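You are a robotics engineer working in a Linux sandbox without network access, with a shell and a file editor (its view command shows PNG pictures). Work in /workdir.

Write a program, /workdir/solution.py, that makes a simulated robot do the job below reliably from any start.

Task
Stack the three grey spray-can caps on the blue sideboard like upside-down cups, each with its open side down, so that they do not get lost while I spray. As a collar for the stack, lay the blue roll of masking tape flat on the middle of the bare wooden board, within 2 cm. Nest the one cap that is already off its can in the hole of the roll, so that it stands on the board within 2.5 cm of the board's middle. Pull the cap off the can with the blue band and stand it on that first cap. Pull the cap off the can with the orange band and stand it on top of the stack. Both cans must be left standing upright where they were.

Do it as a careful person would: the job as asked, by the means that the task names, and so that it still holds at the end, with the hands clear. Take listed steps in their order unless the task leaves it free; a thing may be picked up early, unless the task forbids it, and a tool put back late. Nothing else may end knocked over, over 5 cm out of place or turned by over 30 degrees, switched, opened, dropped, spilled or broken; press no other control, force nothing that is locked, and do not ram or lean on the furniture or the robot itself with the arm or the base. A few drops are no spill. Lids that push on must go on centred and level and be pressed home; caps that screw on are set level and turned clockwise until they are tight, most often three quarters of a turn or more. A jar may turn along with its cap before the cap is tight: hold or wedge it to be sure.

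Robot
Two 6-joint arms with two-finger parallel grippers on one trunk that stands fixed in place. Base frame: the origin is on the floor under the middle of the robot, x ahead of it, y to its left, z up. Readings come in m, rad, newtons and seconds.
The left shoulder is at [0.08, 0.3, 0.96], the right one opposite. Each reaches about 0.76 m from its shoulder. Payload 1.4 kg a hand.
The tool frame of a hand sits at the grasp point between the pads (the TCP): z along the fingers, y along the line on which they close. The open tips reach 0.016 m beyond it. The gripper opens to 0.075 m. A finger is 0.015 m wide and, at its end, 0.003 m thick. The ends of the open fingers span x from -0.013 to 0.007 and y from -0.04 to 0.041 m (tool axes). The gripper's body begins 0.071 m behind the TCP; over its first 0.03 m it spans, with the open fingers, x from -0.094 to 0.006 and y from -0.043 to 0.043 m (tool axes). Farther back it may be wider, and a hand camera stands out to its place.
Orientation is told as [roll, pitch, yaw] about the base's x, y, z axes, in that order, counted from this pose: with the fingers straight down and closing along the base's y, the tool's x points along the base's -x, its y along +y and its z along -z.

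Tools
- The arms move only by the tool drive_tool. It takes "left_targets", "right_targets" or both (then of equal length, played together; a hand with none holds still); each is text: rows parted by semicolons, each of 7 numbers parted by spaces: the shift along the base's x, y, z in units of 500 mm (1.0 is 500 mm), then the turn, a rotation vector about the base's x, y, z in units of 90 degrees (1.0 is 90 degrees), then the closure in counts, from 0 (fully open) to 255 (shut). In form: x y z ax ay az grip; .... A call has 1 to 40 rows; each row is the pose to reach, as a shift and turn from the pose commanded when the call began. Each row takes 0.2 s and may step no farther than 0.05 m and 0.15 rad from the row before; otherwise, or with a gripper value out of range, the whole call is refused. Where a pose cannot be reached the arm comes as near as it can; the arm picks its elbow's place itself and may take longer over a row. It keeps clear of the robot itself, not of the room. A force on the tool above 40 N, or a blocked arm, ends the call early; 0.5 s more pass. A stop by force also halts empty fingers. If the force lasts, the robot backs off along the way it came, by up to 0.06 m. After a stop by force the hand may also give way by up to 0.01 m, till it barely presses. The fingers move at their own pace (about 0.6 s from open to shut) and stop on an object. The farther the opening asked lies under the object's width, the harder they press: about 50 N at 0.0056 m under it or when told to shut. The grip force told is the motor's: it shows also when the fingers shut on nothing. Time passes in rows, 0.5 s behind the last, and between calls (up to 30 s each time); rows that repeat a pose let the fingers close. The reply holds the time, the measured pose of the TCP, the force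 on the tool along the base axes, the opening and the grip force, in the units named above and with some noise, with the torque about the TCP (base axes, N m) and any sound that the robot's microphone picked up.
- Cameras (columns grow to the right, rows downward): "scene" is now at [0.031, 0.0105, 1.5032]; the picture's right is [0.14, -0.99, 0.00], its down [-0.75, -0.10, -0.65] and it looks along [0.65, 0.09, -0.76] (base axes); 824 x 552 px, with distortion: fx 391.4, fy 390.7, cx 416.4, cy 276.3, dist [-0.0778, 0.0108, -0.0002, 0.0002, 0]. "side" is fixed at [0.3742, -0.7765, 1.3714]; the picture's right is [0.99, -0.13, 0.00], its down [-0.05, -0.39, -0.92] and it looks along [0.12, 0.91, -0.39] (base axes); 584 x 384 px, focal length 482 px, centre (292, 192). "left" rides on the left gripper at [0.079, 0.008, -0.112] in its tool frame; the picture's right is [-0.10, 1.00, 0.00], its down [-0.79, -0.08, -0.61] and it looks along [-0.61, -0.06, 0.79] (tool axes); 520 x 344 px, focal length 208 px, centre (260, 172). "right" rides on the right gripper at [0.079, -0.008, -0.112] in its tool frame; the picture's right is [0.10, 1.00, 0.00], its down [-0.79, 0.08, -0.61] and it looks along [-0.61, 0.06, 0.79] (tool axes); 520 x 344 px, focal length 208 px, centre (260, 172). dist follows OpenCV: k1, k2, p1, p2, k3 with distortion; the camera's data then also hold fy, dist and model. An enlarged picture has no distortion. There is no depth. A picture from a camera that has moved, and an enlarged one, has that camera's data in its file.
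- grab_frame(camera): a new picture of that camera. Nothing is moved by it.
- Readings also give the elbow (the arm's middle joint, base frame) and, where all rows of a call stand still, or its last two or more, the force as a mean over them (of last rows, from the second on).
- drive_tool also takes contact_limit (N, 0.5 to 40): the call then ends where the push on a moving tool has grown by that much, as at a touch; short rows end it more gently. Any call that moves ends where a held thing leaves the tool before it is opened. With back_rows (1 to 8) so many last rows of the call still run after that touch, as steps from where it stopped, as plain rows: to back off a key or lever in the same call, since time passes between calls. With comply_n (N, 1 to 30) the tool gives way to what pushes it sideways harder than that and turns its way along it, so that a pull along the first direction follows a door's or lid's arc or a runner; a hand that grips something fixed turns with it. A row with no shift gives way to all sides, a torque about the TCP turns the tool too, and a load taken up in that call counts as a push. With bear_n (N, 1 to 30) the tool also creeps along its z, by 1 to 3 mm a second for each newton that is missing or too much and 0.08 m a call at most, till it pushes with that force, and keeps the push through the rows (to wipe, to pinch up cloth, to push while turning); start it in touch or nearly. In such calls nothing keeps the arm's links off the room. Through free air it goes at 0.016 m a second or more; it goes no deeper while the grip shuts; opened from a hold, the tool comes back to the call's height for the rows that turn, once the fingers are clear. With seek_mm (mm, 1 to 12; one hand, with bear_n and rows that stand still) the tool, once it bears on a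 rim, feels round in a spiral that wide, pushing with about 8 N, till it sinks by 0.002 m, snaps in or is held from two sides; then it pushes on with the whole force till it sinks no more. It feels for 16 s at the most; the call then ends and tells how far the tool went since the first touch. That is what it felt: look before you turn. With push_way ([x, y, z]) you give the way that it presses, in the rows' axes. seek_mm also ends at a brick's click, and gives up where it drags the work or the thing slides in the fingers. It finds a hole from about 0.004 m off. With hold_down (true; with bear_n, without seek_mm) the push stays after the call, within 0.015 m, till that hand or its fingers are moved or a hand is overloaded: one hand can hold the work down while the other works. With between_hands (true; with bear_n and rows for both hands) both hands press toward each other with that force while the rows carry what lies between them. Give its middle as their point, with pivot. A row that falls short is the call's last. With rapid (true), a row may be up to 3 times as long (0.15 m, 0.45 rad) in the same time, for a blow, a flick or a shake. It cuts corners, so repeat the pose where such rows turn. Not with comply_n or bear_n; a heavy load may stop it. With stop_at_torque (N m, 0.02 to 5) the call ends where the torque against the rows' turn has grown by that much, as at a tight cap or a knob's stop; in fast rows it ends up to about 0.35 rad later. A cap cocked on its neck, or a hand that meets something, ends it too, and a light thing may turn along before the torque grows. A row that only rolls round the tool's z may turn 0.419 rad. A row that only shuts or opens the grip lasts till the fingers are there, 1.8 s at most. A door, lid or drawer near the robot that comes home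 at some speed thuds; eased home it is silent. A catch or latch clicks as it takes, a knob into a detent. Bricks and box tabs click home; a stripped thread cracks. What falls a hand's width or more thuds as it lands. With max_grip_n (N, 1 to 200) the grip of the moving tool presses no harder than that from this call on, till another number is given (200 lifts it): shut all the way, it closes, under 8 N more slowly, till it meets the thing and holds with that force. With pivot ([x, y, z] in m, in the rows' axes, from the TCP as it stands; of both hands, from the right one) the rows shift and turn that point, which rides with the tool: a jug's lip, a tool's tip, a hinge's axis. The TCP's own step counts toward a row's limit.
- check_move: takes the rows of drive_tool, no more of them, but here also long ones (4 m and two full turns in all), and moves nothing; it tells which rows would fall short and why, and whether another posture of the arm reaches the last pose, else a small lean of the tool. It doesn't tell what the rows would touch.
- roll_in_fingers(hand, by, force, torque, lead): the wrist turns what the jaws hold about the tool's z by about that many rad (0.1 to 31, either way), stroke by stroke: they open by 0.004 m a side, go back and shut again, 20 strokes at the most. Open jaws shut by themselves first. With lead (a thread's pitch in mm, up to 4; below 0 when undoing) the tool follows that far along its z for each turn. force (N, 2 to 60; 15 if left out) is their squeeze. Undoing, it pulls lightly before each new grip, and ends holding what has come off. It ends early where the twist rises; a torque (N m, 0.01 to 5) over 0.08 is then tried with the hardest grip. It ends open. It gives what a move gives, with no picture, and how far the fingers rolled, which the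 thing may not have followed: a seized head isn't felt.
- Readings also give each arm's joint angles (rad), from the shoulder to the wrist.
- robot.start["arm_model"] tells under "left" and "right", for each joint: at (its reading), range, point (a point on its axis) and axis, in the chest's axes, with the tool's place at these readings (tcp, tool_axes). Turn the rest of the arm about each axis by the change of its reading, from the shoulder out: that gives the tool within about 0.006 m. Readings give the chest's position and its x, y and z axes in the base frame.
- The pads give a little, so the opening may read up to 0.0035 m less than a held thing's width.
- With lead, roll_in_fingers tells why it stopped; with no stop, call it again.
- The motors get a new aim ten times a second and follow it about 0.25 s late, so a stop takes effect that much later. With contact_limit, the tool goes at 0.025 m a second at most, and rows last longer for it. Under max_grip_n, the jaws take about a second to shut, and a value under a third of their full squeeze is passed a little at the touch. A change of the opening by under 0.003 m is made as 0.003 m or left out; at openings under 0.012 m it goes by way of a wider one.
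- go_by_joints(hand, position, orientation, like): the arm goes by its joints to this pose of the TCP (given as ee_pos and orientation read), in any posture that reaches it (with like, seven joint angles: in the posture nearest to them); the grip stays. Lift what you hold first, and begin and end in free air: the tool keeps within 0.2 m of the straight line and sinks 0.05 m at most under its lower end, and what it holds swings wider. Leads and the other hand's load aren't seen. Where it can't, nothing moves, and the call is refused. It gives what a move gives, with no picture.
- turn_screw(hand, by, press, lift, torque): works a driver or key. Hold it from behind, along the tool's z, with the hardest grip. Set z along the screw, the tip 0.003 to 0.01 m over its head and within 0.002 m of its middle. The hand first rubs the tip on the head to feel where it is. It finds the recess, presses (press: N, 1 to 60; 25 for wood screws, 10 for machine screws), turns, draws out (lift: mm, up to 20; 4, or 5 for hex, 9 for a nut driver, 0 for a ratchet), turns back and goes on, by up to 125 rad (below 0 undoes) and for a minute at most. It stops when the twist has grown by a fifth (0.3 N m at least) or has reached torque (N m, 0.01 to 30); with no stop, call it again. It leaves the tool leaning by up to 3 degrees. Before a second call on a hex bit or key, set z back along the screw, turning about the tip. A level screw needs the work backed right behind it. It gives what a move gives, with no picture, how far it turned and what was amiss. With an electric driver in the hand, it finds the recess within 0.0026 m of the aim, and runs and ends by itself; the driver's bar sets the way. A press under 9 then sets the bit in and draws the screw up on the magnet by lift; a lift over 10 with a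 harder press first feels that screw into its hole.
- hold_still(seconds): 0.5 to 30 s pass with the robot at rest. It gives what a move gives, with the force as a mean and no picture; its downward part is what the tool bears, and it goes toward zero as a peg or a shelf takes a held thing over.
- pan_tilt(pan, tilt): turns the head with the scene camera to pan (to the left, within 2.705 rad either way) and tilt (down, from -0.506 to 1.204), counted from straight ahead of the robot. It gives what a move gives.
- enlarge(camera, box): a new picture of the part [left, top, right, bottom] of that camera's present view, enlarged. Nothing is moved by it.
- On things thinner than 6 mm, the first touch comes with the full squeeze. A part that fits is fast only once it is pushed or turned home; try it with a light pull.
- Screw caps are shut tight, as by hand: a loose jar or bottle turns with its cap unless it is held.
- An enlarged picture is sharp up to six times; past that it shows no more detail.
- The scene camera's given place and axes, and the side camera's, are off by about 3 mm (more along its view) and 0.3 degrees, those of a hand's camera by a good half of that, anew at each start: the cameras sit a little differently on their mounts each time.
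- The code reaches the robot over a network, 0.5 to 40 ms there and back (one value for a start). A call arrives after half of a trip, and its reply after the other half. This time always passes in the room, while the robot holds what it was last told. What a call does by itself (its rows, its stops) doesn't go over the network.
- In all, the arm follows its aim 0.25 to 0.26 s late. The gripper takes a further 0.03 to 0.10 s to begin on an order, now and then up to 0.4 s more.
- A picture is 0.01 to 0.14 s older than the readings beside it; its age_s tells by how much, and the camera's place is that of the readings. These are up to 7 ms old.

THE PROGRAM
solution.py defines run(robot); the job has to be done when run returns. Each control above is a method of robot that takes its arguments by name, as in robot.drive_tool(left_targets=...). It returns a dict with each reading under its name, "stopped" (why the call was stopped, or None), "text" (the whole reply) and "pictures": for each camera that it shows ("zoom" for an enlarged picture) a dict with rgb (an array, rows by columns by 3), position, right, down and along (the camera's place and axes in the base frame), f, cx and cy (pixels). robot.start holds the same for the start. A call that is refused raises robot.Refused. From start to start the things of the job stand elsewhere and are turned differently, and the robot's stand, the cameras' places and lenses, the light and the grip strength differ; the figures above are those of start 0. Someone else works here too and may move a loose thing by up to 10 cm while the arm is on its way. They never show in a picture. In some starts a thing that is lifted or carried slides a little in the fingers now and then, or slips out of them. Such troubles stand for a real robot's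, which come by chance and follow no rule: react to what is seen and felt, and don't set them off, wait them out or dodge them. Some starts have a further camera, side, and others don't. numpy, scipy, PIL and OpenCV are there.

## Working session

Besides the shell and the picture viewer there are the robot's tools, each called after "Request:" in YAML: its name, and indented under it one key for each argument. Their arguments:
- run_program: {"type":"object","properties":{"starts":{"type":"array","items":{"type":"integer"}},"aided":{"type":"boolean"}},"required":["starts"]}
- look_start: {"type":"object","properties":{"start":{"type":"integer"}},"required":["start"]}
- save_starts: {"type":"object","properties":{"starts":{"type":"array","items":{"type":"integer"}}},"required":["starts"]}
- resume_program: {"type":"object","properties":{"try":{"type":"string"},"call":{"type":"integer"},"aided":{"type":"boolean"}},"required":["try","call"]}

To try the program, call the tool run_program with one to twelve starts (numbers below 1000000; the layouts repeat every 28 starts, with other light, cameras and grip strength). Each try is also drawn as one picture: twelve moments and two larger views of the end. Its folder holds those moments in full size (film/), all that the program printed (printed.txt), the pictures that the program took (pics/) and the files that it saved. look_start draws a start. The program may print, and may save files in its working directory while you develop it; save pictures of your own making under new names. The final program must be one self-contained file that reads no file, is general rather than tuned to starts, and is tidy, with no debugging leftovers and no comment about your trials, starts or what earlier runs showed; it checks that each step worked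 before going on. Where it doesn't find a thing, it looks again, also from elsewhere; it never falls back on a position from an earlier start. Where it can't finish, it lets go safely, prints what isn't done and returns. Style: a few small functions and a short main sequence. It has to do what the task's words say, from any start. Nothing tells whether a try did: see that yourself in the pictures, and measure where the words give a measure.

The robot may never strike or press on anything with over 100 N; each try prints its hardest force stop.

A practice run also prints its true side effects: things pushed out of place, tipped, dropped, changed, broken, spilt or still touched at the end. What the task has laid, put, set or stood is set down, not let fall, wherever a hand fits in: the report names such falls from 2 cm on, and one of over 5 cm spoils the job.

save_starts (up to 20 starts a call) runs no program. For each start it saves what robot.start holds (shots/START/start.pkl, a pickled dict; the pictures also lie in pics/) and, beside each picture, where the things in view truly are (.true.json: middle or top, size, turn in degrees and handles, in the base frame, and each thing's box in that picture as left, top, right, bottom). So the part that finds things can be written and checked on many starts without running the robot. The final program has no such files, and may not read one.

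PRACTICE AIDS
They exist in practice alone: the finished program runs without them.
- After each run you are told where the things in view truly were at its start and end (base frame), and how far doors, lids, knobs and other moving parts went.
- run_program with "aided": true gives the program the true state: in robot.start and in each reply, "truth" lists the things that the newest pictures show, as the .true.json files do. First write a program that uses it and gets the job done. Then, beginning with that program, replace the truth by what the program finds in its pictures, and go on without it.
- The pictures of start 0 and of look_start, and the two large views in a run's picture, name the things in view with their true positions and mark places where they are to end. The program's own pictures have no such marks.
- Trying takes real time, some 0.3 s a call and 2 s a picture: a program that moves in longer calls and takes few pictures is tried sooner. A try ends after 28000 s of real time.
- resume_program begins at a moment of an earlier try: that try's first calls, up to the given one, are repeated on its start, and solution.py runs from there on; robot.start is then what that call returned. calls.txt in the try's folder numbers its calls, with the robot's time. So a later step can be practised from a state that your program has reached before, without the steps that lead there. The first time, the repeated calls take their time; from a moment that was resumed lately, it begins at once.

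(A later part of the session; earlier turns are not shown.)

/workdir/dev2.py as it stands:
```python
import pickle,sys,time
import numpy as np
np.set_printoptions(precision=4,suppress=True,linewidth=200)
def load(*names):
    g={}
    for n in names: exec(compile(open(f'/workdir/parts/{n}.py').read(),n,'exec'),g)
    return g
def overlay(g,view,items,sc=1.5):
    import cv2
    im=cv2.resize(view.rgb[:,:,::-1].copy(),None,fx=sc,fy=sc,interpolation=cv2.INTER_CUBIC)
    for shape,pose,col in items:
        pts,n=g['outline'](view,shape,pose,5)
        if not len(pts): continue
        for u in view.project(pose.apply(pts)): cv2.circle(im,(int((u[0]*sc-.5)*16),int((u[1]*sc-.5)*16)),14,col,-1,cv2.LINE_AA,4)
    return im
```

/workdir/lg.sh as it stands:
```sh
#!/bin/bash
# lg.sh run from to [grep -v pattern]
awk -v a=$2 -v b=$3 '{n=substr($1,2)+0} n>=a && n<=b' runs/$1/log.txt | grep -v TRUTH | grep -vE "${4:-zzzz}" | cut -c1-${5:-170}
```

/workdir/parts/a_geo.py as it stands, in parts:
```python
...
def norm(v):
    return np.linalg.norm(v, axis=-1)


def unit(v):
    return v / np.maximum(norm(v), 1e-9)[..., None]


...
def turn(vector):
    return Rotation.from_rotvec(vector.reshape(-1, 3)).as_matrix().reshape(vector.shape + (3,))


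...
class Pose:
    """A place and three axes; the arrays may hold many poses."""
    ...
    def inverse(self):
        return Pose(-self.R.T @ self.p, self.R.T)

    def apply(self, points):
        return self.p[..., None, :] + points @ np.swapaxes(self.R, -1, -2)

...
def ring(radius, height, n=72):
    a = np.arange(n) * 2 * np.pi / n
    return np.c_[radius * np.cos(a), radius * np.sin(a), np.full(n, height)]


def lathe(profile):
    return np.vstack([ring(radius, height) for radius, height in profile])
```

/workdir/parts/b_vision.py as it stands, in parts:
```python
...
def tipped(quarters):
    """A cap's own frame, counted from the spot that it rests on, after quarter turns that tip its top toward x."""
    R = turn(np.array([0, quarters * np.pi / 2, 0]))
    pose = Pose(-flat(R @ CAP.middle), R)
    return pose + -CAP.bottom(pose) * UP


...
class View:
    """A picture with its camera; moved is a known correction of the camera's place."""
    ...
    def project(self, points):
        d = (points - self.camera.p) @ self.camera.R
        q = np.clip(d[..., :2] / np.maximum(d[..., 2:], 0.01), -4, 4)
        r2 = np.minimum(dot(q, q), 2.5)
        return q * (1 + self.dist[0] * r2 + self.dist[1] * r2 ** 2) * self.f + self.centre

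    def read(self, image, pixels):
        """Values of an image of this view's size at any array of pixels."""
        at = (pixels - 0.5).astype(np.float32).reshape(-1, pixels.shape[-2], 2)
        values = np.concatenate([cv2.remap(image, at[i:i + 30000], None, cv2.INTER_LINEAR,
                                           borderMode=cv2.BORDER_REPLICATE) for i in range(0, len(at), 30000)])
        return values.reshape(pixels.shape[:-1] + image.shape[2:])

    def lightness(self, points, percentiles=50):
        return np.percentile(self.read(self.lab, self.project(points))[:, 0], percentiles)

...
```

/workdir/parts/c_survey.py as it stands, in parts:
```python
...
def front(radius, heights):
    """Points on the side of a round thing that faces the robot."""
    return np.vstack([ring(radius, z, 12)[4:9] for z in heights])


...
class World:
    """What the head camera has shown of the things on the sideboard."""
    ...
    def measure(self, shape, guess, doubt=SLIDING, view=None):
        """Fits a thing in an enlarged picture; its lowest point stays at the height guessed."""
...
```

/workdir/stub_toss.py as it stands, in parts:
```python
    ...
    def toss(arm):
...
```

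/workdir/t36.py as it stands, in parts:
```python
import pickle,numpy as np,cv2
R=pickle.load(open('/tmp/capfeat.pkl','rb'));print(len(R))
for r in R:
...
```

View /tmp/m.png

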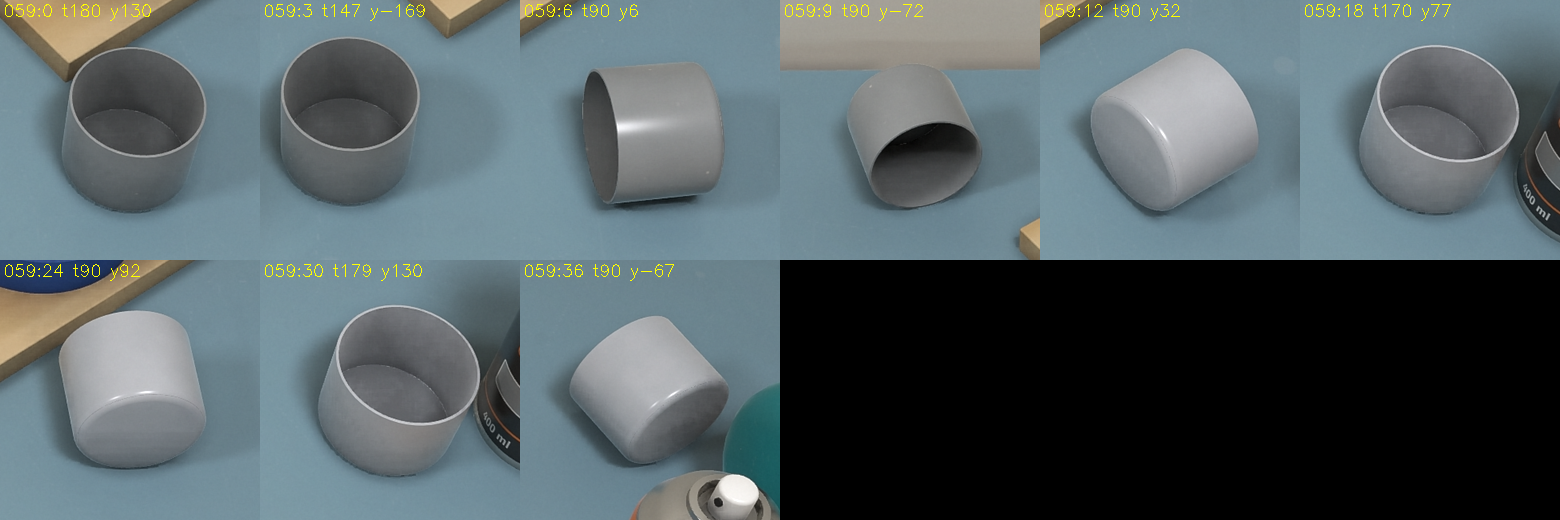

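```bash
cd /workdir && ./lg.sh 059_start586 100 146 "    d |scene" | cut -c1-190; ./lg.sh 059_start586 303 368 "    d |scene|settle|route" | cut -c1-190
```

```text
#100 690s   fit TIP2 hand [ 0.4976 -0.1306  0.7998] d [-0.4  0.4 -0.2] tilt 0.6 q 0.94
#101 692s     T ('lid', [0.5, -0.131, 0.826], 180, 130.0)
#101 692s   grip r (0.0, 15) -> 0.0613 11.0
#102 692s   fit TIP2 hand [ 0.4998 -0.1338  0.8004] d [ 1.8 -2.8  0.4] tilt 0.6 q 0.71
#103 693s     T ('lid', [0.497, -0.133, 0.849], 179, 130.0)
#104 694s     T ('lid', [0.5, -0.131, 0.861], 180, 130.0)
#105 694s   fit TIP2 hand [ 0.4999 -0.135   0.8362] d [ 0.  -0.1  0.3] tilt 0.6 q 0.73
#105 694s   route r [ 0.474 -0.09   1.029] [82. 63.] n 15 cost 0.0 0.0 0.0 cpu 2.2
#106 700s     T ('lid', [0.474, -0.083, 1.012], 176, -168.0)
#107 702s     T ('lid', [0.464, -0.069, 0.839], 147, -169.0)
#107 702s SOUND heard: thud
#107 702s   grip r (0.075,) -> 0.075 0.0
#109 706s Tossed True [ 0.474 -0.09   1.029] [82. 63.]
#109 706s > park left
#109 706s > park right
#109 706s   route r [ 0.3  -0.42  1.08] [-27.  60.] n 27 cost 0.0 0.0 0.0 cpu 1.7
#119 717s Now [([0.464, -0.069, 0.839], 147, -169.0)]
#127 719s SURVEY board [ 0.6532 -0.1433] tape [ 0.656  -0.1436  0.818 ] stack [array([ 0.6541, -0.1459,  0.818 ]), array([ 0.6541, -0.1459,  0.8692])] loose [(array([ 0.4
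#127 719s Tells [(array([ 0.476, -0.05 ,  0.8  ]), 2, 4)]
#127 719s Take left 2 0.0
#127 719s > shut_on left
#127 719s   route l [ 0.417 -0.026  0.88 ] [-42.  58.] n 28 cost 0.0 0.3 0.3 cpu 1.3
#129 738s   fit TIP2 hand [ 0.474  -0.0497  0.7992] d [10.  19.3 -0.8] tilt 0.8 q 0.79
#129 738s   corr l [ -4. -20.   4.] [ 0.4  0.3 -0.6]
#131 740s   settle l [ 0.439 -0.046  0.852] yt [-42.  58.] calls 2 miss [ 1.2 -0.2 -0.6] lead [ 1.  1. -2.] slack 97
#132 740s   fit TIP2 hand [ 0.4642 -0.0689  0.8004] d [0.2 0.1 0.4] tilt 1.0 q 0.91
#134 742s   settle l [ 0.461 -0.066  0.84 ] yt [-42.  58.] calls 2 miss [ 0.2 -0.2 -0.3] lead [-0.  2. -5.] slack 106
#135 742s   fit TIP2 hand [ 0.4637 -0.0687  0.8003] d [-0.3  0.3  0.3] tilt 0.2 q 0.93
#136 744s     T ('lid', [0.479, -0.049, 0.826], 180, 71.0)
#136 744s   grip l (0.0, 15) -> 0.0611 11.4
#137 744s   fit TIP2 hand [ 0.4658 -0.0672  0.8007] d [1.8 1.8 0.7] tilt 1.0 q 0.69
#138 746s     T ('lid', [0.476, -0.047, 0.844], 178, 71.0)
#139 746s     T ('lid', [0.478, -0.049, 0.861], 179, 71.0)
#140 746s   fit TIP2 hand [ 0.4635 -0.0665  0.835 ] d [-1.5  0.9 -1.3] tilt 3.9 q 0.69
#140 746s   route l [ 0.455 -0.123  1.038] [-77.  66.] n 11 cost 0.0 0.0 0.0 cpu 2.7
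#141 752s     T ('lid', [0.461, -0.13, 1.027], 173, 36.0)
#142 753s     T ('lid', [0.487, -0.202, 0.836], 96, 7.0)
#142 753s SOUND heard: thud
#142 753s   grip l (0.075,) -> 0.075 0.0
#143 755s     T ('lid', [0.481, -0.18, 0.833], 90, 6.0)
#144 757s Tossed True [ 0.455 -0.123  1.038] [-77.  66.]
#144 757s > park left
#144 757s   route l [0.3  0.42 1.08] [27. 60.] n 32 cost 0.2 0.2 0.0 cpu 1.8
#145 766s > park right
#303 969s   fit TIP3 hand [ 0.4973 -0.1912  0.8349] d [-1.5  6.6 -1.8] tilt 2.4 q 0.87
#304 974s     T ('lid', [0.471, -0.097, 0.946], 91, 5.0)
#305 975s     T ('lid', [0.452, -0.226, 0.832], 170, 77.0)
#305 975s SOUND heard: thud
#305 975s   grip l (0.075,) -> 0.0747 0.0
#307 979s Tossed True [ 0.465 -0.09   0.964] [-92.  61.]
#307 979s > park left
#308 988s > park right
#320 992s Now [([0.452, -0.226, 0.832], 170, 77.0), ([0.709, 0.031, 0.833], 90, -72.0)]
#330 994s SURVEY board [ 0.6531 -0.1432] tape [ 0.6559 -0.1435  0.818 ] stack [array([ 0.6547, -0.1412,  0.818 ])] loose [(array([ 0.4563, -0.2309,  0.8   ]), 0, 7), (arr
#330 994s Tells [(array([ 0.456, -0.231,  0.8  ]), 0, 7), (array([0.706, 0.03 , 0.8  ]), 3, -162)]
#330 994s Take left 2 0.2
#330 994s > shut_on left
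#332 1033s   fit TIP2 hand [ 0.4499 -0.2371  0.8034] d [ -2.1 -11.1   3.4] tilt 1.1 q 0.75
#332 1033s   corr l [ 6.  5. -7.] [ 0.2  1.1 -0.3]
#335 1036s   fit TIP2 hand [ 0.4497 -0.2216  0.8008] d [-2.3  4.4  0.8] tilt 1.6 q 0.88
#342 1040s   fit TIP2 hand [ 0.4542 -0.2243  0.8007] d [2.2 1.7 0.7] tilt 0.5 q 0.89
#344 1041s   fit TIP2 hand [ 0.4522 -0.2253  0.8001] d [0.2 0.7 0.1] tilt 0.2 q 0.86
#345 1043s     T ('lid', [0.46, -0.231, 0.826], 180, 89.0)
#353 1048s   fit TIP2 hand [ 0.4563 -0.229   0.8007] d [ 4.3 -3.   0.7] tilt 2.0 q 0.74
#358 1051s   fit TIP2 hand [ 0.4501 -0.2275  0.7987] d [-1.9 -1.5 -1.3] tilt 0.6 q 0.83
#360 1052s   fit TIP2 hand [ 0.4521 -0.226   0.8001] d [ 0.1 -0.   0.1] tilt 0.0 q 0.83
#361 1054s     T ('lid', [0.461, -0.232, 0.826], 180, 89.0)
#361 1054s   grip l (0.0, 15) -> 0.0605 11.4
#362 1054s   fit TIP2 hand [ 0.4539 -0.2332  0.8022] d [ 1.9 -7.2  2.2] tilt 0.9 q 0.68
#363 1055s     T ('lid', [0.456, -0.227, 0.834], 177, 89.0)
#364 1056s     T ('lid', [0.461, -0.233, 0.86], 180, 89.0)
#365 1056s   fit TIP2 hand [ 0.4546 -0.2335  0.8363] d [-0.8  0.8 -0.9] tilt 1.4 q 0.76
#366 1061s     T ('lid', [0.448, -0.111, 0.995], 172, 64.0)
#367 1062s     T ('lid', [0.516, -0.179, 0.835], 90, 93.0)
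#367 1062s SOUND heard: thud
#367 1062s   grip l (0.075,) -> 0.0745 0.1
#368 1064s     T ('lid', [0.526, -0.177, 0.832], 90, 92.0)
```

```bash
cd /workdir && cat > t40.py <<'E'
"""collect (zoom view, guess, label) samples of loose caps"""
import json,cv2,numpy as np,sys,glob,pickle,re,ast,os
from dev2 import *
globals().update(load('a_geo','b_vision','c_survey'))
def pic(f):
    p=json.load(open(f[:-3]+'json'));p['rgb']=cv2.imread(f)[:,:,::-1].copy();return {'pictures':{'x':p}}
def centre_of(z,h=0.826):
    z=z['pictures']['x'];ax=np.array([z['right'],z['down'],z['along']]);H,W=z['rgb'].shape[:2]
    d=np.array([(W/2-z['cx'])/z['f'],(H/2-z['cy'])/z['f'],1])@ax;p=np.array(z['position'])
    return p+d*(h-p[2])/d[2]
S=[]
def add(run,xy,label,lo=0,hi=9999,most=99):
    n=0
    for f in sorted(glob.glob('runs/%s/pics/*_zoom.png'%run),key=lambda f:int(f.split('/')[-1].split('_')[0])):
        k=int(f.split('/')[-1].split('_')[0])
        if not lo<=k<=hi: continue
        j=json.load(open(f[:-3]+'json'))
        z=pic(f);c=centre_of(z)
        if norm(c[:2]-xy)<0.025 and z['pictures']['x']['f']>1200 and n<most:
            S.append(dict(name='%s:%d'%(run,k),zoom=z,guess=np.array([*c[:2],0.8]),label=label));n+=1
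add('051_start579',[.526,-.072],('L',None),286,330)
add('058_start0',[.393,.006],('L',65),90,125);add('058_start0',[.396,-.035],('L',None),200,245)
add('058_start1',[.433,.161],('L',80),100,150);add('058_start1',[.48,-.122],('U',),160,200)
for f in sorted(glob.glob('runs/*/toss.pkl')):
    seen={}
    for i,d in enumerate(pickle.load(open(f,'rb'))):
        t=d['truth'];key=tuple(t['centre']);seen[key]=seen.get(key,0)+1
        if seen[key]>3: continue
        S.append(dict(name='%s:%d'%(f[5:-9],i),zoom=d['zoom'],guess=np.array([*t['centre'][:2],0.8]),label=('C',) if t['tilt']<45 else ('U',) if t['tilt']>135 else ('L',t['yaw']+90)))
for run in sorted(glob.glob('runs/051_*')+glob.glob('runs/04[23]_*')+glob.glob('runs/037_*')):
    st=int(run.split('start')[1])%28
    T=json.load(open(glob.glob('shots/%d/pics/*scene*.true.json'%st)[0]))['things']
    c=[t['centre'] for t in T if t['name']=='lid' and t['centre'][2]<0.85]
    if c: add(run[5:],c[0][:2],('C',),0,20,1)
print(len(S),[sum(s['label'][0]==k for s in S) for k in 'CUL']);pickle.dump(S,open('/tmp/att.pkl','wb'))
E
python3 t40.py
cat > t41.py <<'E'
import pickle,numpy as np,cv2,time
from dev2 import *
from multiprocessing import Pool
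cv2.setNumThreads(1)
globals().update(load('a_geo','b_vision','c_survey'))
S=pickle.load(open('/tmp/att.pkl','rb'))
def job(s):
    w=World(None);v=View(s['zoom']);out=[];t=time.time()
    for q,yaw in [(0,0),(2,0)]+[(3,y) for y in np.arange(24)*np.pi/12]:
        p,m=w.measure(CAPS[q],Pose(s['guess'],turn(yaw*UP)),TURNING,v);out.append((q,p.p,p.R,m))
    return out,time.time()-t
if __name__=='__main__':
    with Pool(2) as p: R=p.map(job,S)
    print(np.mean([r[1] for r in R]));pickle.dump([r[0] for r in R],open('/tmp/attfit.pkl','wb'))
E
time python3 t41.py
```

```text
84 [48, 13, 23]
5.5266612115360445
real	4m4.020s
user	7m35.278s
sys	0m6.503s
```

```bash
cd /workdir && cat > t42.py <<'E'
import pickle,numpy as np,cv2,time
from dev2 import *
globals().update(load('a_geo','b_vision','c_survey'))
S=pickle.load(open('/tmp/att.pkl','rb'));F=pickle.load(open('/tmp/attfit.pkl','rb'))
def feats(v,q,pose):
    cap=pose*tipped(q);eye=cap.inverse().apply(v.camera.p[None])[0];c=unit(eye-CAP.middle)[2]
    z=CAP_H if c>0 else 0
    d,m,b=v.lightness(cap.apply(lathe([(r,z) for r in(0.008,0.016,0.023)])),[10,50,90])
    L=lambda r:v.read(v.lab,v.project(cap.apply(ring(r,z))))[:,0]
    rim=np.max([L(r) for r in(0.0315,0.0322,0.033)],0)
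    return c,(b-d)/m,np.median((rim-L(0.029))/rim)
for s,f in zip(S,F):
    v=View(s['zoom']);H=[(q,Pose(p,R),m) for q,p,R,m in f]
    yaw=lambda h:np.degrees(np.arctan2(h[1].R[1,0],h[1].R[0,0]))
    L=sorted(H[2:],key=lambda h:-h[2]);a=L[0];b=next(h for h in L if abs((yaw(h)-yaw(a)+180)%360-180)>30)
    print('%-18s %-12s'%(s['name'],s['label']),' | '.join('%s %.2f c%5.2f sp%.2f r%5.2f'%(n,h[2],*feats(v,h[0],h[1])) for n,h in [('C',H[0]),('U',H[1]),('L%4d'%yaw(a),a),('L%4d'%yaw(b),b)]))
E
python3 t42.py
```

```text
051_start579:292   ('L', None)  C 0.53 c 0.80 sp0.13 r-0.04 | U 0.38 c-0.80 sp0.13 r-0.03 | L  -6 1.00 c 0.59 sp0.17 r 0.05 | L 171 0.68 c-0.60 sp0.16 r-0.07
051_start579:303   ('L', None)  C 0.58 c 0.79 sp0.12 r-0.05 | U 0.44 c-0.80 sp0.13 r-0.03 | L  -6 0.99 c 0.60 sp0.18 r 0.06 | L 172 0.70 c-0.61 sp0.17 r-0.09
051_start579:315   ('L', None)  C 0.58 c 0.80 sp0.13 r-0.05 | U 0.45 c-0.80 sp0.13 r-0.03 | L  -6 1.00 c 0.60 sp0.18 r 0.06 | L 171 0.72 c-0.60 sp0.16 r-0.08
051_start579:327   ('L', None)  C 0.49 c 0.80 sp0.12 r-0.05 | U 0.40 c-0.80 sp0.13 r-0.03 | L  -6 1.00 c 0.59 sp0.18 r 0.07 | L 171 0.69 c-0.60 sp0.16 r-0.09
058_start0:111     ('L', 65)    C 0.23 c 0.88 sp0.14 r-0.02 | U 0.19 c-0.88 sp0.11 r-0.02 | L-115 0.99 c-0.21 sp0.15 r 0.08 | L  65 0.74 c 0.20 sp0.13 r 0.00
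058_start0:224     ('L', None)  C 0.22 c 0.87 sp0.12 r-0.00 | U 0.22 c-0.88 sp0.08 r-0.02 | L-114 0.98 c-0.16 sp0.14 r 0.09 | L  66 0.79 c 0.15 sp0.14 r-0.00
058_start1:121     ('L', 80)    C 0.30 c 0.83 sp0.27 r-0.01 | U 0.23 c-0.84 sp0.27 r-0.00 | L-100 0.98 c-0.30 sp0.23 r 0.19 | L  79 0.83 c 0.29 sp0.22 r 0.01
058_start1:134     ('L', 80)    C 0.28 c 0.84 sp0.27 r-0.01 | U 0.24 c-0.85 sp0.20 r-0.01 | L-100 0.97 c-0.27 sp0.21 r 0.14 | L  79 0.80 c 0.26 sp0.20 r 0.01
058_start1:183     ('U',)       C 0.88 c 0.82 sp0.41 r 0.01 | U 0.93 c-0.82 sp0.32 r 0.32 | L -14 0.68 c 0.57 sp0.31 r 0.10 | L 165 0.54 c-0.57 sp0.31 r 0.02
059_start586:0     ('U',)       C 0.81 c 0.81 sp0.33 r 0.29 | U 0.83 c-0.81 sp0.28 r 0.37 | L -11 0.68 c 0.58 sp0.22 r 0.11 | L 166 0.43 c-0.58 sp0.22 r 0.07
059_start586:1     ('U',)       C 0.82 c 0.81 sp0.33 r 0.30 | U 0.80 c-0.81 sp0.29 r 0.38 | L -13 0.61 c 0.58 sp0.23 r 0.12 | L 166 0.45 c-0.58 sp0.20 r 0.05
059_start586:2     ('U',)       C 0.81 c 0.81 sp0.34 r 0.29 | U 0.79 c-0.81 sp0.28 r 0.36 | L  -9 0.64 c 0.59 sp0.23 r 0.10 | L 167 0.43 c-0.59 sp0.23 r 0.10
059_start586:3     ('U',)       C 0.74 c 0.83 sp0.29 r 0.39 | U 0.78 c-0.83 sp0.28 r 0.40 | L  -1 0.52 c 0.55 sp0.24 r 0.10 | L 166 0.42 c-0.55 sp0.22 r 0.15
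059_start586:4     ('U',)       C 0.70 c 0.83 sp0.27 r 0.38 | U 0.77 c-0.83 sp0.26 r 0.39 | L  -4 0.55 c 0.55 sp0.24 r 0.11 | L 164 0.42 c-0.55 sp0.22 r 0.16
059_start586:5     ('U',)       C 0.72 c 0.82 sp0.28 r 0.39 | U 0.76 c-0.83 sp0.28 r 0.40 | L   0 0.53 c 0.56 sp0.24 r 0.10 | L 177 0.40 c-0.56 sp0.20 r 0.10
059_start586:6     ('L', 96.0)  C 0.37 c 0.81 sp0.18 r 0.00 | U 0.26 c-0.81 sp0.20 r-0.00 | L  95 0.95 c-0.27 sp0.19 r 0.31 | L -85 0.76 c 0.26 sp0.18 r 0.04
059_start586:7     ('L', 96.0)  C 0.32 c 0.81 sp0.15 r 0.00 | U 0.20 c-0.81 sp0.18 r-0.00 | L  95 0.93 c-0.29 sp0.20 r 0.33 | L -85 0.75 c 0.28 sp0.19 r 0.04
059_start586:8     ('L', 96.0)  C 0.32 c 0.80 sp0.17 r 0.00 | U 0.20 c-0.81 sp0.21 r-0.00 | L  95 0.94 c-0.25 sp0.21 r 0.28 | L -85 0.76 c 0.24 sp0.20 r 0.05
059_start586:9     ('L', 18.0)  C 0.42 c 0.70 sp0.11 r-0.00 | U 0.37 c-0.70 sp0.13 r-0.00 | L-161 0.88 c-0.69 sp1.04 r 0.27 | L  16 0.73 c 0.69 sp0.98 r 0.25
059_start586:10    ('L', 18.0)  C 0.44 c 0.71 sp0.11 r 0.00 | U 0.34 c-0.71 sp0.12 r-0.00 | L-161 0.88 c-0.68 sp1.00 r 0.30 | L  18 0.73 c 0.67 sp0.89 r 0.18
059_start586:11    ('L', 18.0)  C 0.46 c 0.69 sp0.12 r-0.01 | U 0.38 c-0.70 sp0.13 r-0.00 | L-161 0.86 c-0.70 sp1.07 r 0.29 | L  16 0.67 c 0.70 sp0.99 r 0.24
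059_start586:12    ('L', 122.0) C 0.28 c 0.80 sp0.09 r-0.02 | U 0.19 c-0.80 sp0.10 r-0.02 | L -57 0.96 c 0.49 sp0.18 r 0.03 | L 123 0.67 c-0.50 sp0.17 r-0.06
059_start586:14    ('L', 122.0) C 0.31 c 0.80 sp0.10 r-0.02 | U 0.22 c-0.80 sp0.10 r-0.02 | L -57 0.97 c 0.51 sp0.18 r 0.02 | L 123 0.68 c-0.51 sp0.16 r-0.05
059_start586:16    ('L', 122.0) C 0.27 c 0.79 sp0.09 r-0.02 | U 0.19 c-0.80 sp0.10 r-0.02 | L -57 0.96 c 0.48 sp0.18 r 0.03 | L 123 0.68 c-0.49 sp0.16 r-0.07
059_start586:18    ('U',)       C 0.80 c 0.81 sp0.25 r 0.31 | U 0.80 c-0.81 sp0.22 r 0.31 | L -23 0.70 c 0.58 sp0.26 r 0.11 | L 150 0.50 c-0.58 sp0.23 r 0.00
059_start586:20    ('U',)       C 0.80 c 0.81 sp0.26 r 0.30 | U 0.82 c-0.81 sp0.24 r 0.32 | L -26 0.68 c 0.58 sp0.26 r 0.13 | L 149 0.50 c-0.59 sp0.22 r 0.00
059_start586:22    ('U',)       C 0.81 c 0.81 sp0.31 r 0.01 | U 0.80 c-0.81 sp0.24 r 0.31 | L -21 0.70 c 0.58 sp0.27 r 0.09 | L 159 0.60 c-0.58 sp0.25 r-0.00
059_start586:24    ('L', 182.0) C 0.37 c 0.78 sp0.10 r-0.03 | U 0.28 c-0.79 sp0.11 r-0.02 | L   2 0.99 c 0.57 sp0.18 r 0.07 | L-179 0.70 c-0.58 sp0.15 r-0.03
059_start586:26    ('L', 182.0) C 0.37 c 0.78 sp0.10 r-0.03 | U 0.29 c-0.79 sp0.10 r-0.03 | L   1 0.99 c 0.57 sp0.18 r 0.07 | L-179 0.71 c-0.57 sp0.14 r-0.02
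059_start586:28    ('L', 182.0) C 0.46 c 0.78 sp0.10 r-0.03 | U 0.33 c-0.78 sp0.11 r-0.02 | L   2 1.00 c 0.59 sp0.18 r 0.08 | L-178 0.71 c-0.59 sp0.14 r-0.02
059_start586:30    ('U',)       C 0.80 c 0.82 sp0.24 r 0.31 | U 0.79 c-0.82 sp0.23 r 0.32 | L -23 0.66 c 0.57 sp0.23 r 0.12 | L -54 0.49 c 0.51 sp0.23 r 0.10
059_start586:32    ('U',)       C 0.84 c 0.82 sp0.28 r 0.02 | U 0.90 c-0.82 sp0.24 r 0.31 | L -26 0.66 c 0.57 sp0.22 r 0.14 | L 151 0.51 c-0.57 sp0.19 r 0.00
059_start586:34    ('U',)       C 0.83 c 0.82 sp0.32 r 0.00 | U 0.83 c-0.82 sp0.24 r 0.32 | L -22 0.66 c 0.57 sp0.22 r 0.10 | L 159 0.53 c-0.57 sp0.19 r 0.01
059_start586:36    ('L', 23.0)  C 0.31 c 0.70 sp0.06 r-0.02 | U 0.21 c-0.70 sp0.06 r-0.02 | L  23 1.00 c 0.41 sp0.38 r 0.14 | L-156 0.71 c-0.41 sp0.37 r 0.06
059_start586:38    ('L', 23.0)  C 0.27 c 0.70 sp0.06 r-0.02 | U 0.21 c-0.70 sp0.06 r-0.02 | L  23 1.00 c 0.40 sp0.39 r 0.15 | L-156 0.70 c-0.40 sp0.39 r 0.06
059_start586:40    ('L', 23.0)  C 0.29 c 0.70 sp0.06 r-0.02 | U 0.18 c-0.70 sp0.06 r-0.02 | L  23 1.00 c 0.43 sp0.39 r 0.14 | L-156 0.70 c-0.43 sp0.39 r 0.06
037_start200:12    ('C',)       C 0.99 c 0.84 sp0.04 r-0.20 | U 0.58 c-0.84 sp0.04 r-0.20 | L -15 0.53 c 0.54 sp0.41 r 0.09 | L 163 0.43 c-0.55 sp0.42 r 0.05
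037_start201:13    ('C',)       C 0.98 c 0.82 sp0.03 r-0.18 | U 0.64 c-0.82 sp0.03 r-0.15 | L  -1 0.40 c 0.57 sp0.40 r 0.08 | L 179 0.37 c-0.57 sp0.38 r 0.08
037_start203:12    ('C',)       C 1.00 c 0.87 sp0.02 r-0.19 | U 0.64 c-0.87 sp0.02 r-0.16 | L -14 0.39 c 0.50 sp0.51 r-0.00 | L 163 0.30 c-0.50 sp0.46 r-0.01
037_start207:12    ('C',)       C 0.98 c 0.86 sp0.03 r-0.21 | U 0.66 c-0.86 sp0.03 r-0.16 | L -20 0.48 c 0.50 sp0.36 r 0.01 | L 165 0.37 c-0.51 sp0.44 r-0.00
037_start208:12    ('C',)       C 1.00 c 0.81 sp0.02 r-0.21 | U 0.79 c-0.81 sp0.02 r-0.15 | L -28 0.49 c 0.58 sp0.27 r 0.14 | L 151 0.39 c-0.58 sp0.30 r 0.03
037_start211:12    ('C',)       C 0.97 c 0.84 sp0.03 r-0.17 | U 0.65 c-0.84 sp0.03 r-0.19 | L   0 0.47 c 0.54 sp0.32 r 0.07 | L 166 0.43 c-0.54 sp0.45 r 0.00
037_start213:12    ('C',)       C 1.00 c 0.83 sp0.02 r-0.21 | U 0.75 c-0.84 sp0.02 r-0.15 | L -14 0.48 c 0.55 sp0.33 r 0.08 | L 164 0.38 c-0.55 sp0.32 r 0.10
037_start214:12    ('C',)       C 0.99 c 0.84 sp0.03 r-0.19 | U 0.70 c-0.84 sp0.03 r-0.15 | L -11 0.51 c 0.54 sp0.32 r 0.07 | L 167 0.42 c-0.54 sp0.29 r 0.08
037_start216:12    ('C',)       C 0.99 c 0.86 sp0.02 r-0.21 | U 0.71 c-0.86 sp0.02 r-0.16 | L -15 0.40 c 0.51 sp0.31 r 0.08 | L 165 0.36 c-0.51 sp0.41 r 0.00
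037_start217:12    ('C',)       C 0.95 c 0.87 sp0.01 r-0.21 | U 0.57 c-0.87 sp0.02 r-0.18 | L  -2 0.40 c 0.48 sp0.39 r-0.00 | L  30 0.37 c 0.43 sp0.41 r 0.02
037_start219:12    ('C',)       C 0.99 c 0.87 sp0.01 r-0.18 | U 0.60 c-0.87 sp0.01 r-0.18 | L -11 0.41 c 0.49 sp0.17 r 0.02 | L  89 0.36 c-0.02 sp0.24 r 0.03
037_start220:12    ('C',)       C 0.99 c 0.84 sp0.03 r-0.20 | U 0.65 c-0.84 sp0.03 r-0.16 | L  -4 0.48 c 0.54 sp0.34 r 0.09 | L 177 0.43 c-0.53 sp0.34 r 0.09
042_start301:12    ('C',)       C 0.96 c 0.87 sp0.02 r-0.23 | U 0.60 c-0.87 sp0.02 r-0.14 | L   4 0.34 c 0.49 sp0.41 r 0.07 | L 178 0.28 c-0.49 sp0.42 r 0.06
042_start303:13    ('C',)       C 0.99 c 0.87 sp0.01 r-0.19 | U 0.76 c-0.87 sp0.01 r-0.15 | L  -6 0.47 c 0.50 sp0.21 r 0.01 | L-179 0.38 c-0.50 sp0.22 r 0.03
042_start306:12    ('C',)       C 1.00 c 0.83 sp0.02 r-0.19 | U 0.66 c-0.83 sp0.02 r-0.15 | L -19 0.39 c 0.56 sp0.25 r 0.09 | L  30 0.36 c 0.35 sp0.41 r-0.00
042_start310:12    ('C',)       C 0.96 c 0.84 sp0.02 r-0.18 | U 0.64 c-0.84 sp0.02 r-0.20 | L   0 0.47 c 0.53 sp0.35 r 0.06 | L 179 0.46 c-0.53 sp0.33 r 0.10
042_start313:13    ('C',)       C 1.00 c 0.82 sp0.02 r-0.20 | U 0.72 c-0.82 sp0.02 r-0.17 | L  -7 0.42 c 0.57 sp0.27 r 0.09 | L 179 0.39 c-0.57 sp0.27 r 0.08
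042_start316:12    ('C',)       C 0.99 c 0.84 sp0.03 r-0.22 | U 0.69 c-0.84 sp0.03 r-0.18 | L -15 0.47 c 0.54 sp0.33 r 0.10 | L 165 0.41 c-0.54 sp0.35 r 0.12
042_start319:12    ('C',)       C 1.00 c 0.86 sp0.02 r-0.19 | U 0.59 c-0.87 sp0.02 r-0.18 | L -13 0.42 c 0.50 sp0.32 r 0.03 | L  29 0.30 c 0.35 sp0.46 r 0.00
042_start322:13    ('C',)       C 1.00 c 0.84 sp0.02 r-0.20 | U 0.69 c-0.84 sp0.02 r-0.14 | L   8 0.49 c 0.54 sp0.32 r 0.06 | L-177 0.40 c-0.53 sp0.32 r 0.09
042_start325:12    ('C',)       C 0.99 c 0.83 sp0.03 r-0.20 | U 0.72 c-0.83 sp0.02 r-0.15 | L -23 0.42 c 0.55 sp0.35 r 0.07 | L 165 0.38 c-0.55 sp0.35 r 0.11
042_start329:12    ('C',)       C 0.98 c 0.87 sp0.01 r-0.24 | U 0.69 c-0.87 sp0.01 r-0.16 | L   4 0.43 c 0.49 sp0.45 r 0.03 | L 179 0.36 c-0.49 sp0.41 r 0.10
042_start332:12    ('C',)       C 0.98 c 0.84 sp0.02 r-0.21 | U 0.65 c-0.84 sp0.02 r-0.14 | L -11 0.35 c 0.54 sp0.28 r 0.07 | L 166 0.34 c-0.54 sp0.45 r-0.00
042_start335:12    ('C',)       C 0.99 c 0.84 sp0.02 r-0.23 | U 0.72 c-0.84 sp0.02 r-0.12 | L   2 0.41 c 0.54 sp0.37 r 0.06 | L-178 0.31 c-0.54 sp0.37 r 0.06
043_start393:13    ('C',)       C 0.94 c 0.83 sp0.03 r-0.19 | U 0.60 c-0.83 sp0.03 r-0.19 | L -17 0.45 c 0.55 sp0.32 r 0.07 | L 165 0.34 c-0.55 sp0.32 r 0.07
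043_start395:12    ('C',)       C 1.00 c 0.83 sp0.02 r-0.19 | U 0.74 c-0.83 sp0.02 r-0.18 | L -16 0.47 c 0.55 sp0.31 r 0.04 | L 164 0.38 c-0.55 sp0.30 r 0.10
043_start397:12    ('C',)       C 0.99 c 0.82 sp0.02 r-0.18 | U 0.71 c-0.82 sp0.03 r-0.15 | L  -9 0.49 c 0.57 sp0.30 r 0.09 | L 179 0.42 c-0.58 sp0.29 r 0.09
043_start398:12    ('C',)       C 0.99 c 0.83 sp0.02 r-0.21 | U 0.78 c-0.84 sp0.02 r-0.16 | L -14 0.46 c 0.55 sp0.35 r 0.07 | L 164 0.39 c-0.55 sp0.51 r-0.00
043_start399:12    ('C',)       C 1.00 c 0.87 sp0.02 r-0.19 | U 0.66 c-0.87 sp0.02 r-0.17 | L -14 0.45 c 0.49 sp0.42 r 0.06 | L 164 0.36 c-0.50 sp0.40 r 0.09
043_start401:12    ('C',)       C 1.00 c 0.84 sp0.02 r-0.23 | U 0.74 c-0.84 sp0.02 r-0.14 | L  -8 0.49 c 0.54 sp0.30 r 0.10 | L 165 0.40 c-0.54 sp0.32 r 0.04
043_start402:12    ('C',)       C 0.98 c 0.84 sp0.03 r-0.26 | U 0.75 c-0.84 sp0.03 r-0.20 | L -14 0.40 c 0.54 sp0.30 r 0.12 | L 152 0.38 c-0.53 sp0.54 r-0.00
043_start404:12    ('C',)       C 1.00 c 0.82 sp0.02 r-0.19 | U 0.74 c-0.82 sp0.02 r-0.14 | L -28 0.39 c 0.57 sp0.27 r 0.08 | L 150 0.35 c-0.57 sp0.27 r 0.06
043_start407:12    ('C',)       C 1.00 c 0.84 sp0.03 r-0.21 | U 0.78 c-0.84 sp0.02 r-0.16 | L -10 0.40 c 0.55 sp0.30 r 0.09 | L 168 0.36 c-0.55 sp0.31 r 0.09
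043_start410:12    ('C',)       C 0.99 c 0.84 sp0.02 r-0.20 | U 0.69 c-0.84 sp0.02 r-0.16 | L   0 0.44 c 0.53 sp0.33 r 0.04 | L 165 0.36 c-0.54 sp0.42 r-0.00
043_start412:12    ('C',)       C 0.98 c 0.86 sp0.02 r-0.19 | U 0.66 c-0.86 sp0.02 r-0.19 | L -27 0.38 c 0.50 sp0.34 r 0.07 | L 165 0.37 c-0.51 sp0.34 r 0.10
043_start416:12    ('C',)       C 1.00 c 0.84 sp0.02 r-0.20 | U 0.64 c-0.84 sp0.02 r-0.13 | L -10 0.39 c 0.54 sp0.33 r 0.05 | L 167 0.30 c-0.54 sp0.31 r 0.07
051_start560:12    ('C',)       C 0.99 c 0.85 sp0.03 r-0.19 | U 0.74 c-0.85 sp0.02 r-0.14 | L  -1 0.47 c 0.52 sp0.33 r 0.08 | L  45 0.36 c 0.34 sp0.51 r-0.01
051_start562:12    ('C',)       C 0.99 c 0.84 sp0.02 r-0.24 | U 0.76 c-0.85 sp0.02 r-0.16 | L  -8 0.48 c 0.53 sp0.32 r 0.08 | L 179 0.42 c-0.53 sp0.29 r 0.09
051_start565:12    ('C',)       C 0.99 c 0.82 sp0.02 r-0.19 | U 0.74 c-0.82 sp0.02 r-0.17 | L  -8 0.50 c 0.57 sp0.30 r 0.10 | L 179 0.43 c-0.57 sp0.29 r 0.10
051_start568:12    ('C',)       C 0.99 c 0.84 sp0.02 r-0.20 | U 0.72 c-0.84 sp0.02 r-0.15 | L -14 0.47 c 0.55 sp0.33 r 0.02 | L 164 0.37 c-0.55 sp0.31 r 0.09
051_start570:12    ('C',)       C 0.98 c 0.84 sp0.04 r-0.25 | U 0.70 c-0.84 sp0.04 r-0.15 | L -15 0.45 c 0.54 sp0.37 r 0.10 | L 165 0.36 c-0.54 sp0.50 r 0.00
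051_start573:12    ('C',)       C 0.99 c 0.84 sp0.02 r-0.19 | U 0.78 c-0.84 sp0.02 r-0.11 | L -11 0.51 c 0.54 sp0.43 r 0.07 | L 166 0.39 c-0.55 sp0.40 r 0.06
051_start576:13    ('C',)       C 0.99 c 0.90 sp0.02 r-0.20 | U 0.65 c-0.90 sp0.02 r-0.20 | L  -1 0.38 c 0.43 sp0.14 r 0.03 | L  89 0.35 c-0.02 sp0.23 r 0.02
051_start579:13    ('C',)       C 0.95 c 0.85 sp0.03 r-0.19 | U 0.58 c-0.85 sp0.02 r-0.18 | L -10 0.41 c 0.53 sp0.33 r 0.07 | L-179 0.36 c-0.53 sp0.35 r 0.09
051_start581:13    ('C',)       C 0.99 c 0.87 sp0.02 r-0.24 | U 0.64 c-0.87 sp0.02 r-0.21 | L  -2 0.45 c 0.49 sp0.30 r 0.07 | L  29 0.40 c 0.43 sp0.42 r 0.02
051_start583:12    ('C',)       C 0.99 c 0.87 sp0.01 r-0.20 | U 0.66 c-0.87 sp0.01 r-0.17 | L -89 0.38 c 0.04 sp0.22 r 0.00 | L  -2 0.38 c 0.49 sp0.17 r 0.02
051_start584:12    ('C',)       C 0.98 c 0.84 sp0.02 r-0.20 | U 0.75 c-0.84 sp0.02 r-0.17 | L -26 0.39 c 0.51 sp0.32 r 0.05 | L 175 0.36 c-0.54 sp0.28 r 0.09
051_start586:12    ('C',)       C 1.00 c 0.82 sp0.02 r-0.19 | U 0.74 c-0.83 sp0.02 r-0.18 | L -40 0.40 c 0.54 sp0.27 r 0.10 | L  -5 0.37 c 0.54 sp0.29 r 0.07
```

```bash
cd /workdir && cat > t43.py <<'E'
import pickle,numpy as np,cv2,time
from dev2 import *
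globals().update(load('a_geo','b_vision','c_survey'))
S=pickle.load(open('/tmp/att.pkl','rb'));F=pickle.load(open('/tmp/attfit.pkl','rb'))
for s,f in zip(S,F):
    if s['label'][0]!='U': continue
    v=View(s['zoom']);cap=Pose(f[0][1])
    d,m,b=v.lightness(cap.apply(lathe([(r,CAP_H) for r in(0.008,0.016,0.023)])),[10,50,90])
    print(s['name'],'ratio %.2f spread %.2f'%(m/v.lightness(cap.apply(front(CAP_R,[0.03,0.04]))),(b-d)/m))
R=pickle.load(open('/tmp/capfeat.pkl','rb'));print(len(R))
for r in R:
    m=np.median(r['top']);r['ratio']=m/np.median(r['side']);r['sp']=np.subtract(*np.percentile(r['top'],[90,10]))/m
for key,rev in(('ratio',0),('sp',1)):
    for r in sorted(R,key=lambda r:r[key],reverse=bool(rev))[:14]: print(key,r['run'],r['pic'],r['kind'],'ratio %.2f spread %.2f'%(r['ratio'],r['sp']))
E
python3 t43.py
```

```text
058_start1:183 ratio 0.72 spread 0.41
059_start586:0 ratio 0.69 spread 0.33
059_start586:1 ratio 0.69 spread 0.33
059_start586:2 ratio 0.68 spread 0.34
059_start586:3 ratio 0.69 spread 0.29
059_start586:4 ratio 0.69 spread 0.28
059_start586:5 ratio 0.68 spread 0.29
059_start586:18 ratio 0.79 spread 0.25
059_start586:20 ratio 0.80 spread 0.26
059_start586:22 ratio 0.79 spread 0.31
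059_start586:30 ratio 0.79 spread 0.24
059_start586:32 ratio 0.79 spread 0.28
059_start586:34 ratio 0.78 spread 0.32
329
ratio 043_start402 619 loose ratio 0.65 spread 0.39
ratio 043_start402 585 loose ratio 0.65 spread 0.41
ratio 043_start402 703 top3 ratio 0.69 spread 0.35
ratio 043_start402 752 top3 ratio 0.69 spread 0.34
ratio 037_start200 336 top2 ratio 0.91 spread 0.06
ratio 037_start200 301 top2 ratio 0.91 spread 0.06
ratio 037_start200 388 top2 ratio 0.92 spread 0.06
ratio 037_start200 525 top3 ratio 0.92 spread 0.07
ratio 037_start201 572 top3 ratio 1.04 spread 0.03
ratio 042_start301 339 top2 ratio 1.05 spread 0.04
ratio 037_start201 389 top2 ratio 1.06 spread 0.04
ratio 037_start201 514 top2 ratio 1.06 spread 0.04
ratio 037_start201 629 top3 ratio 1.06 spread 0.03
ratio 042_start301 477 top3 ratio 1.06 spread 0.03
sp 043_start402 585 loose ratio 0.65 spread 0.41
sp 043_start402 619 loose ratio 0.65 spread 0.39
sp 043_start402 703 top3 ratio 0.69 spread 0.35
sp 043_start402 752 top3 ratio 0.69 spread 0.34
sp 037_start200 525 top3 ratio 0.92 spread 0.07
sp 037_start200 388 top2 ratio 0.92 spread 0.06
sp 037_start200 336 top2 ratio 0.91 spread 0.06
sp 037_start200 301 top2 ratio 0.91 spread 0.06
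sp 043_start412 447 top3 ratio 1.15 spread 0.06
sp 037_start200 170 top1 ratio 1.12 spread 0.06
sp 037_start207 463 top3 ratio 1.08 spread 0.06
sp 042_start316 536 top3 ratio 1.26 spread 0.05
sp 042_start335 515 top3 ratio 1.21 spread 0.05
sp 037_start211 502 top3 ratio 1.23 spread 0.05
```

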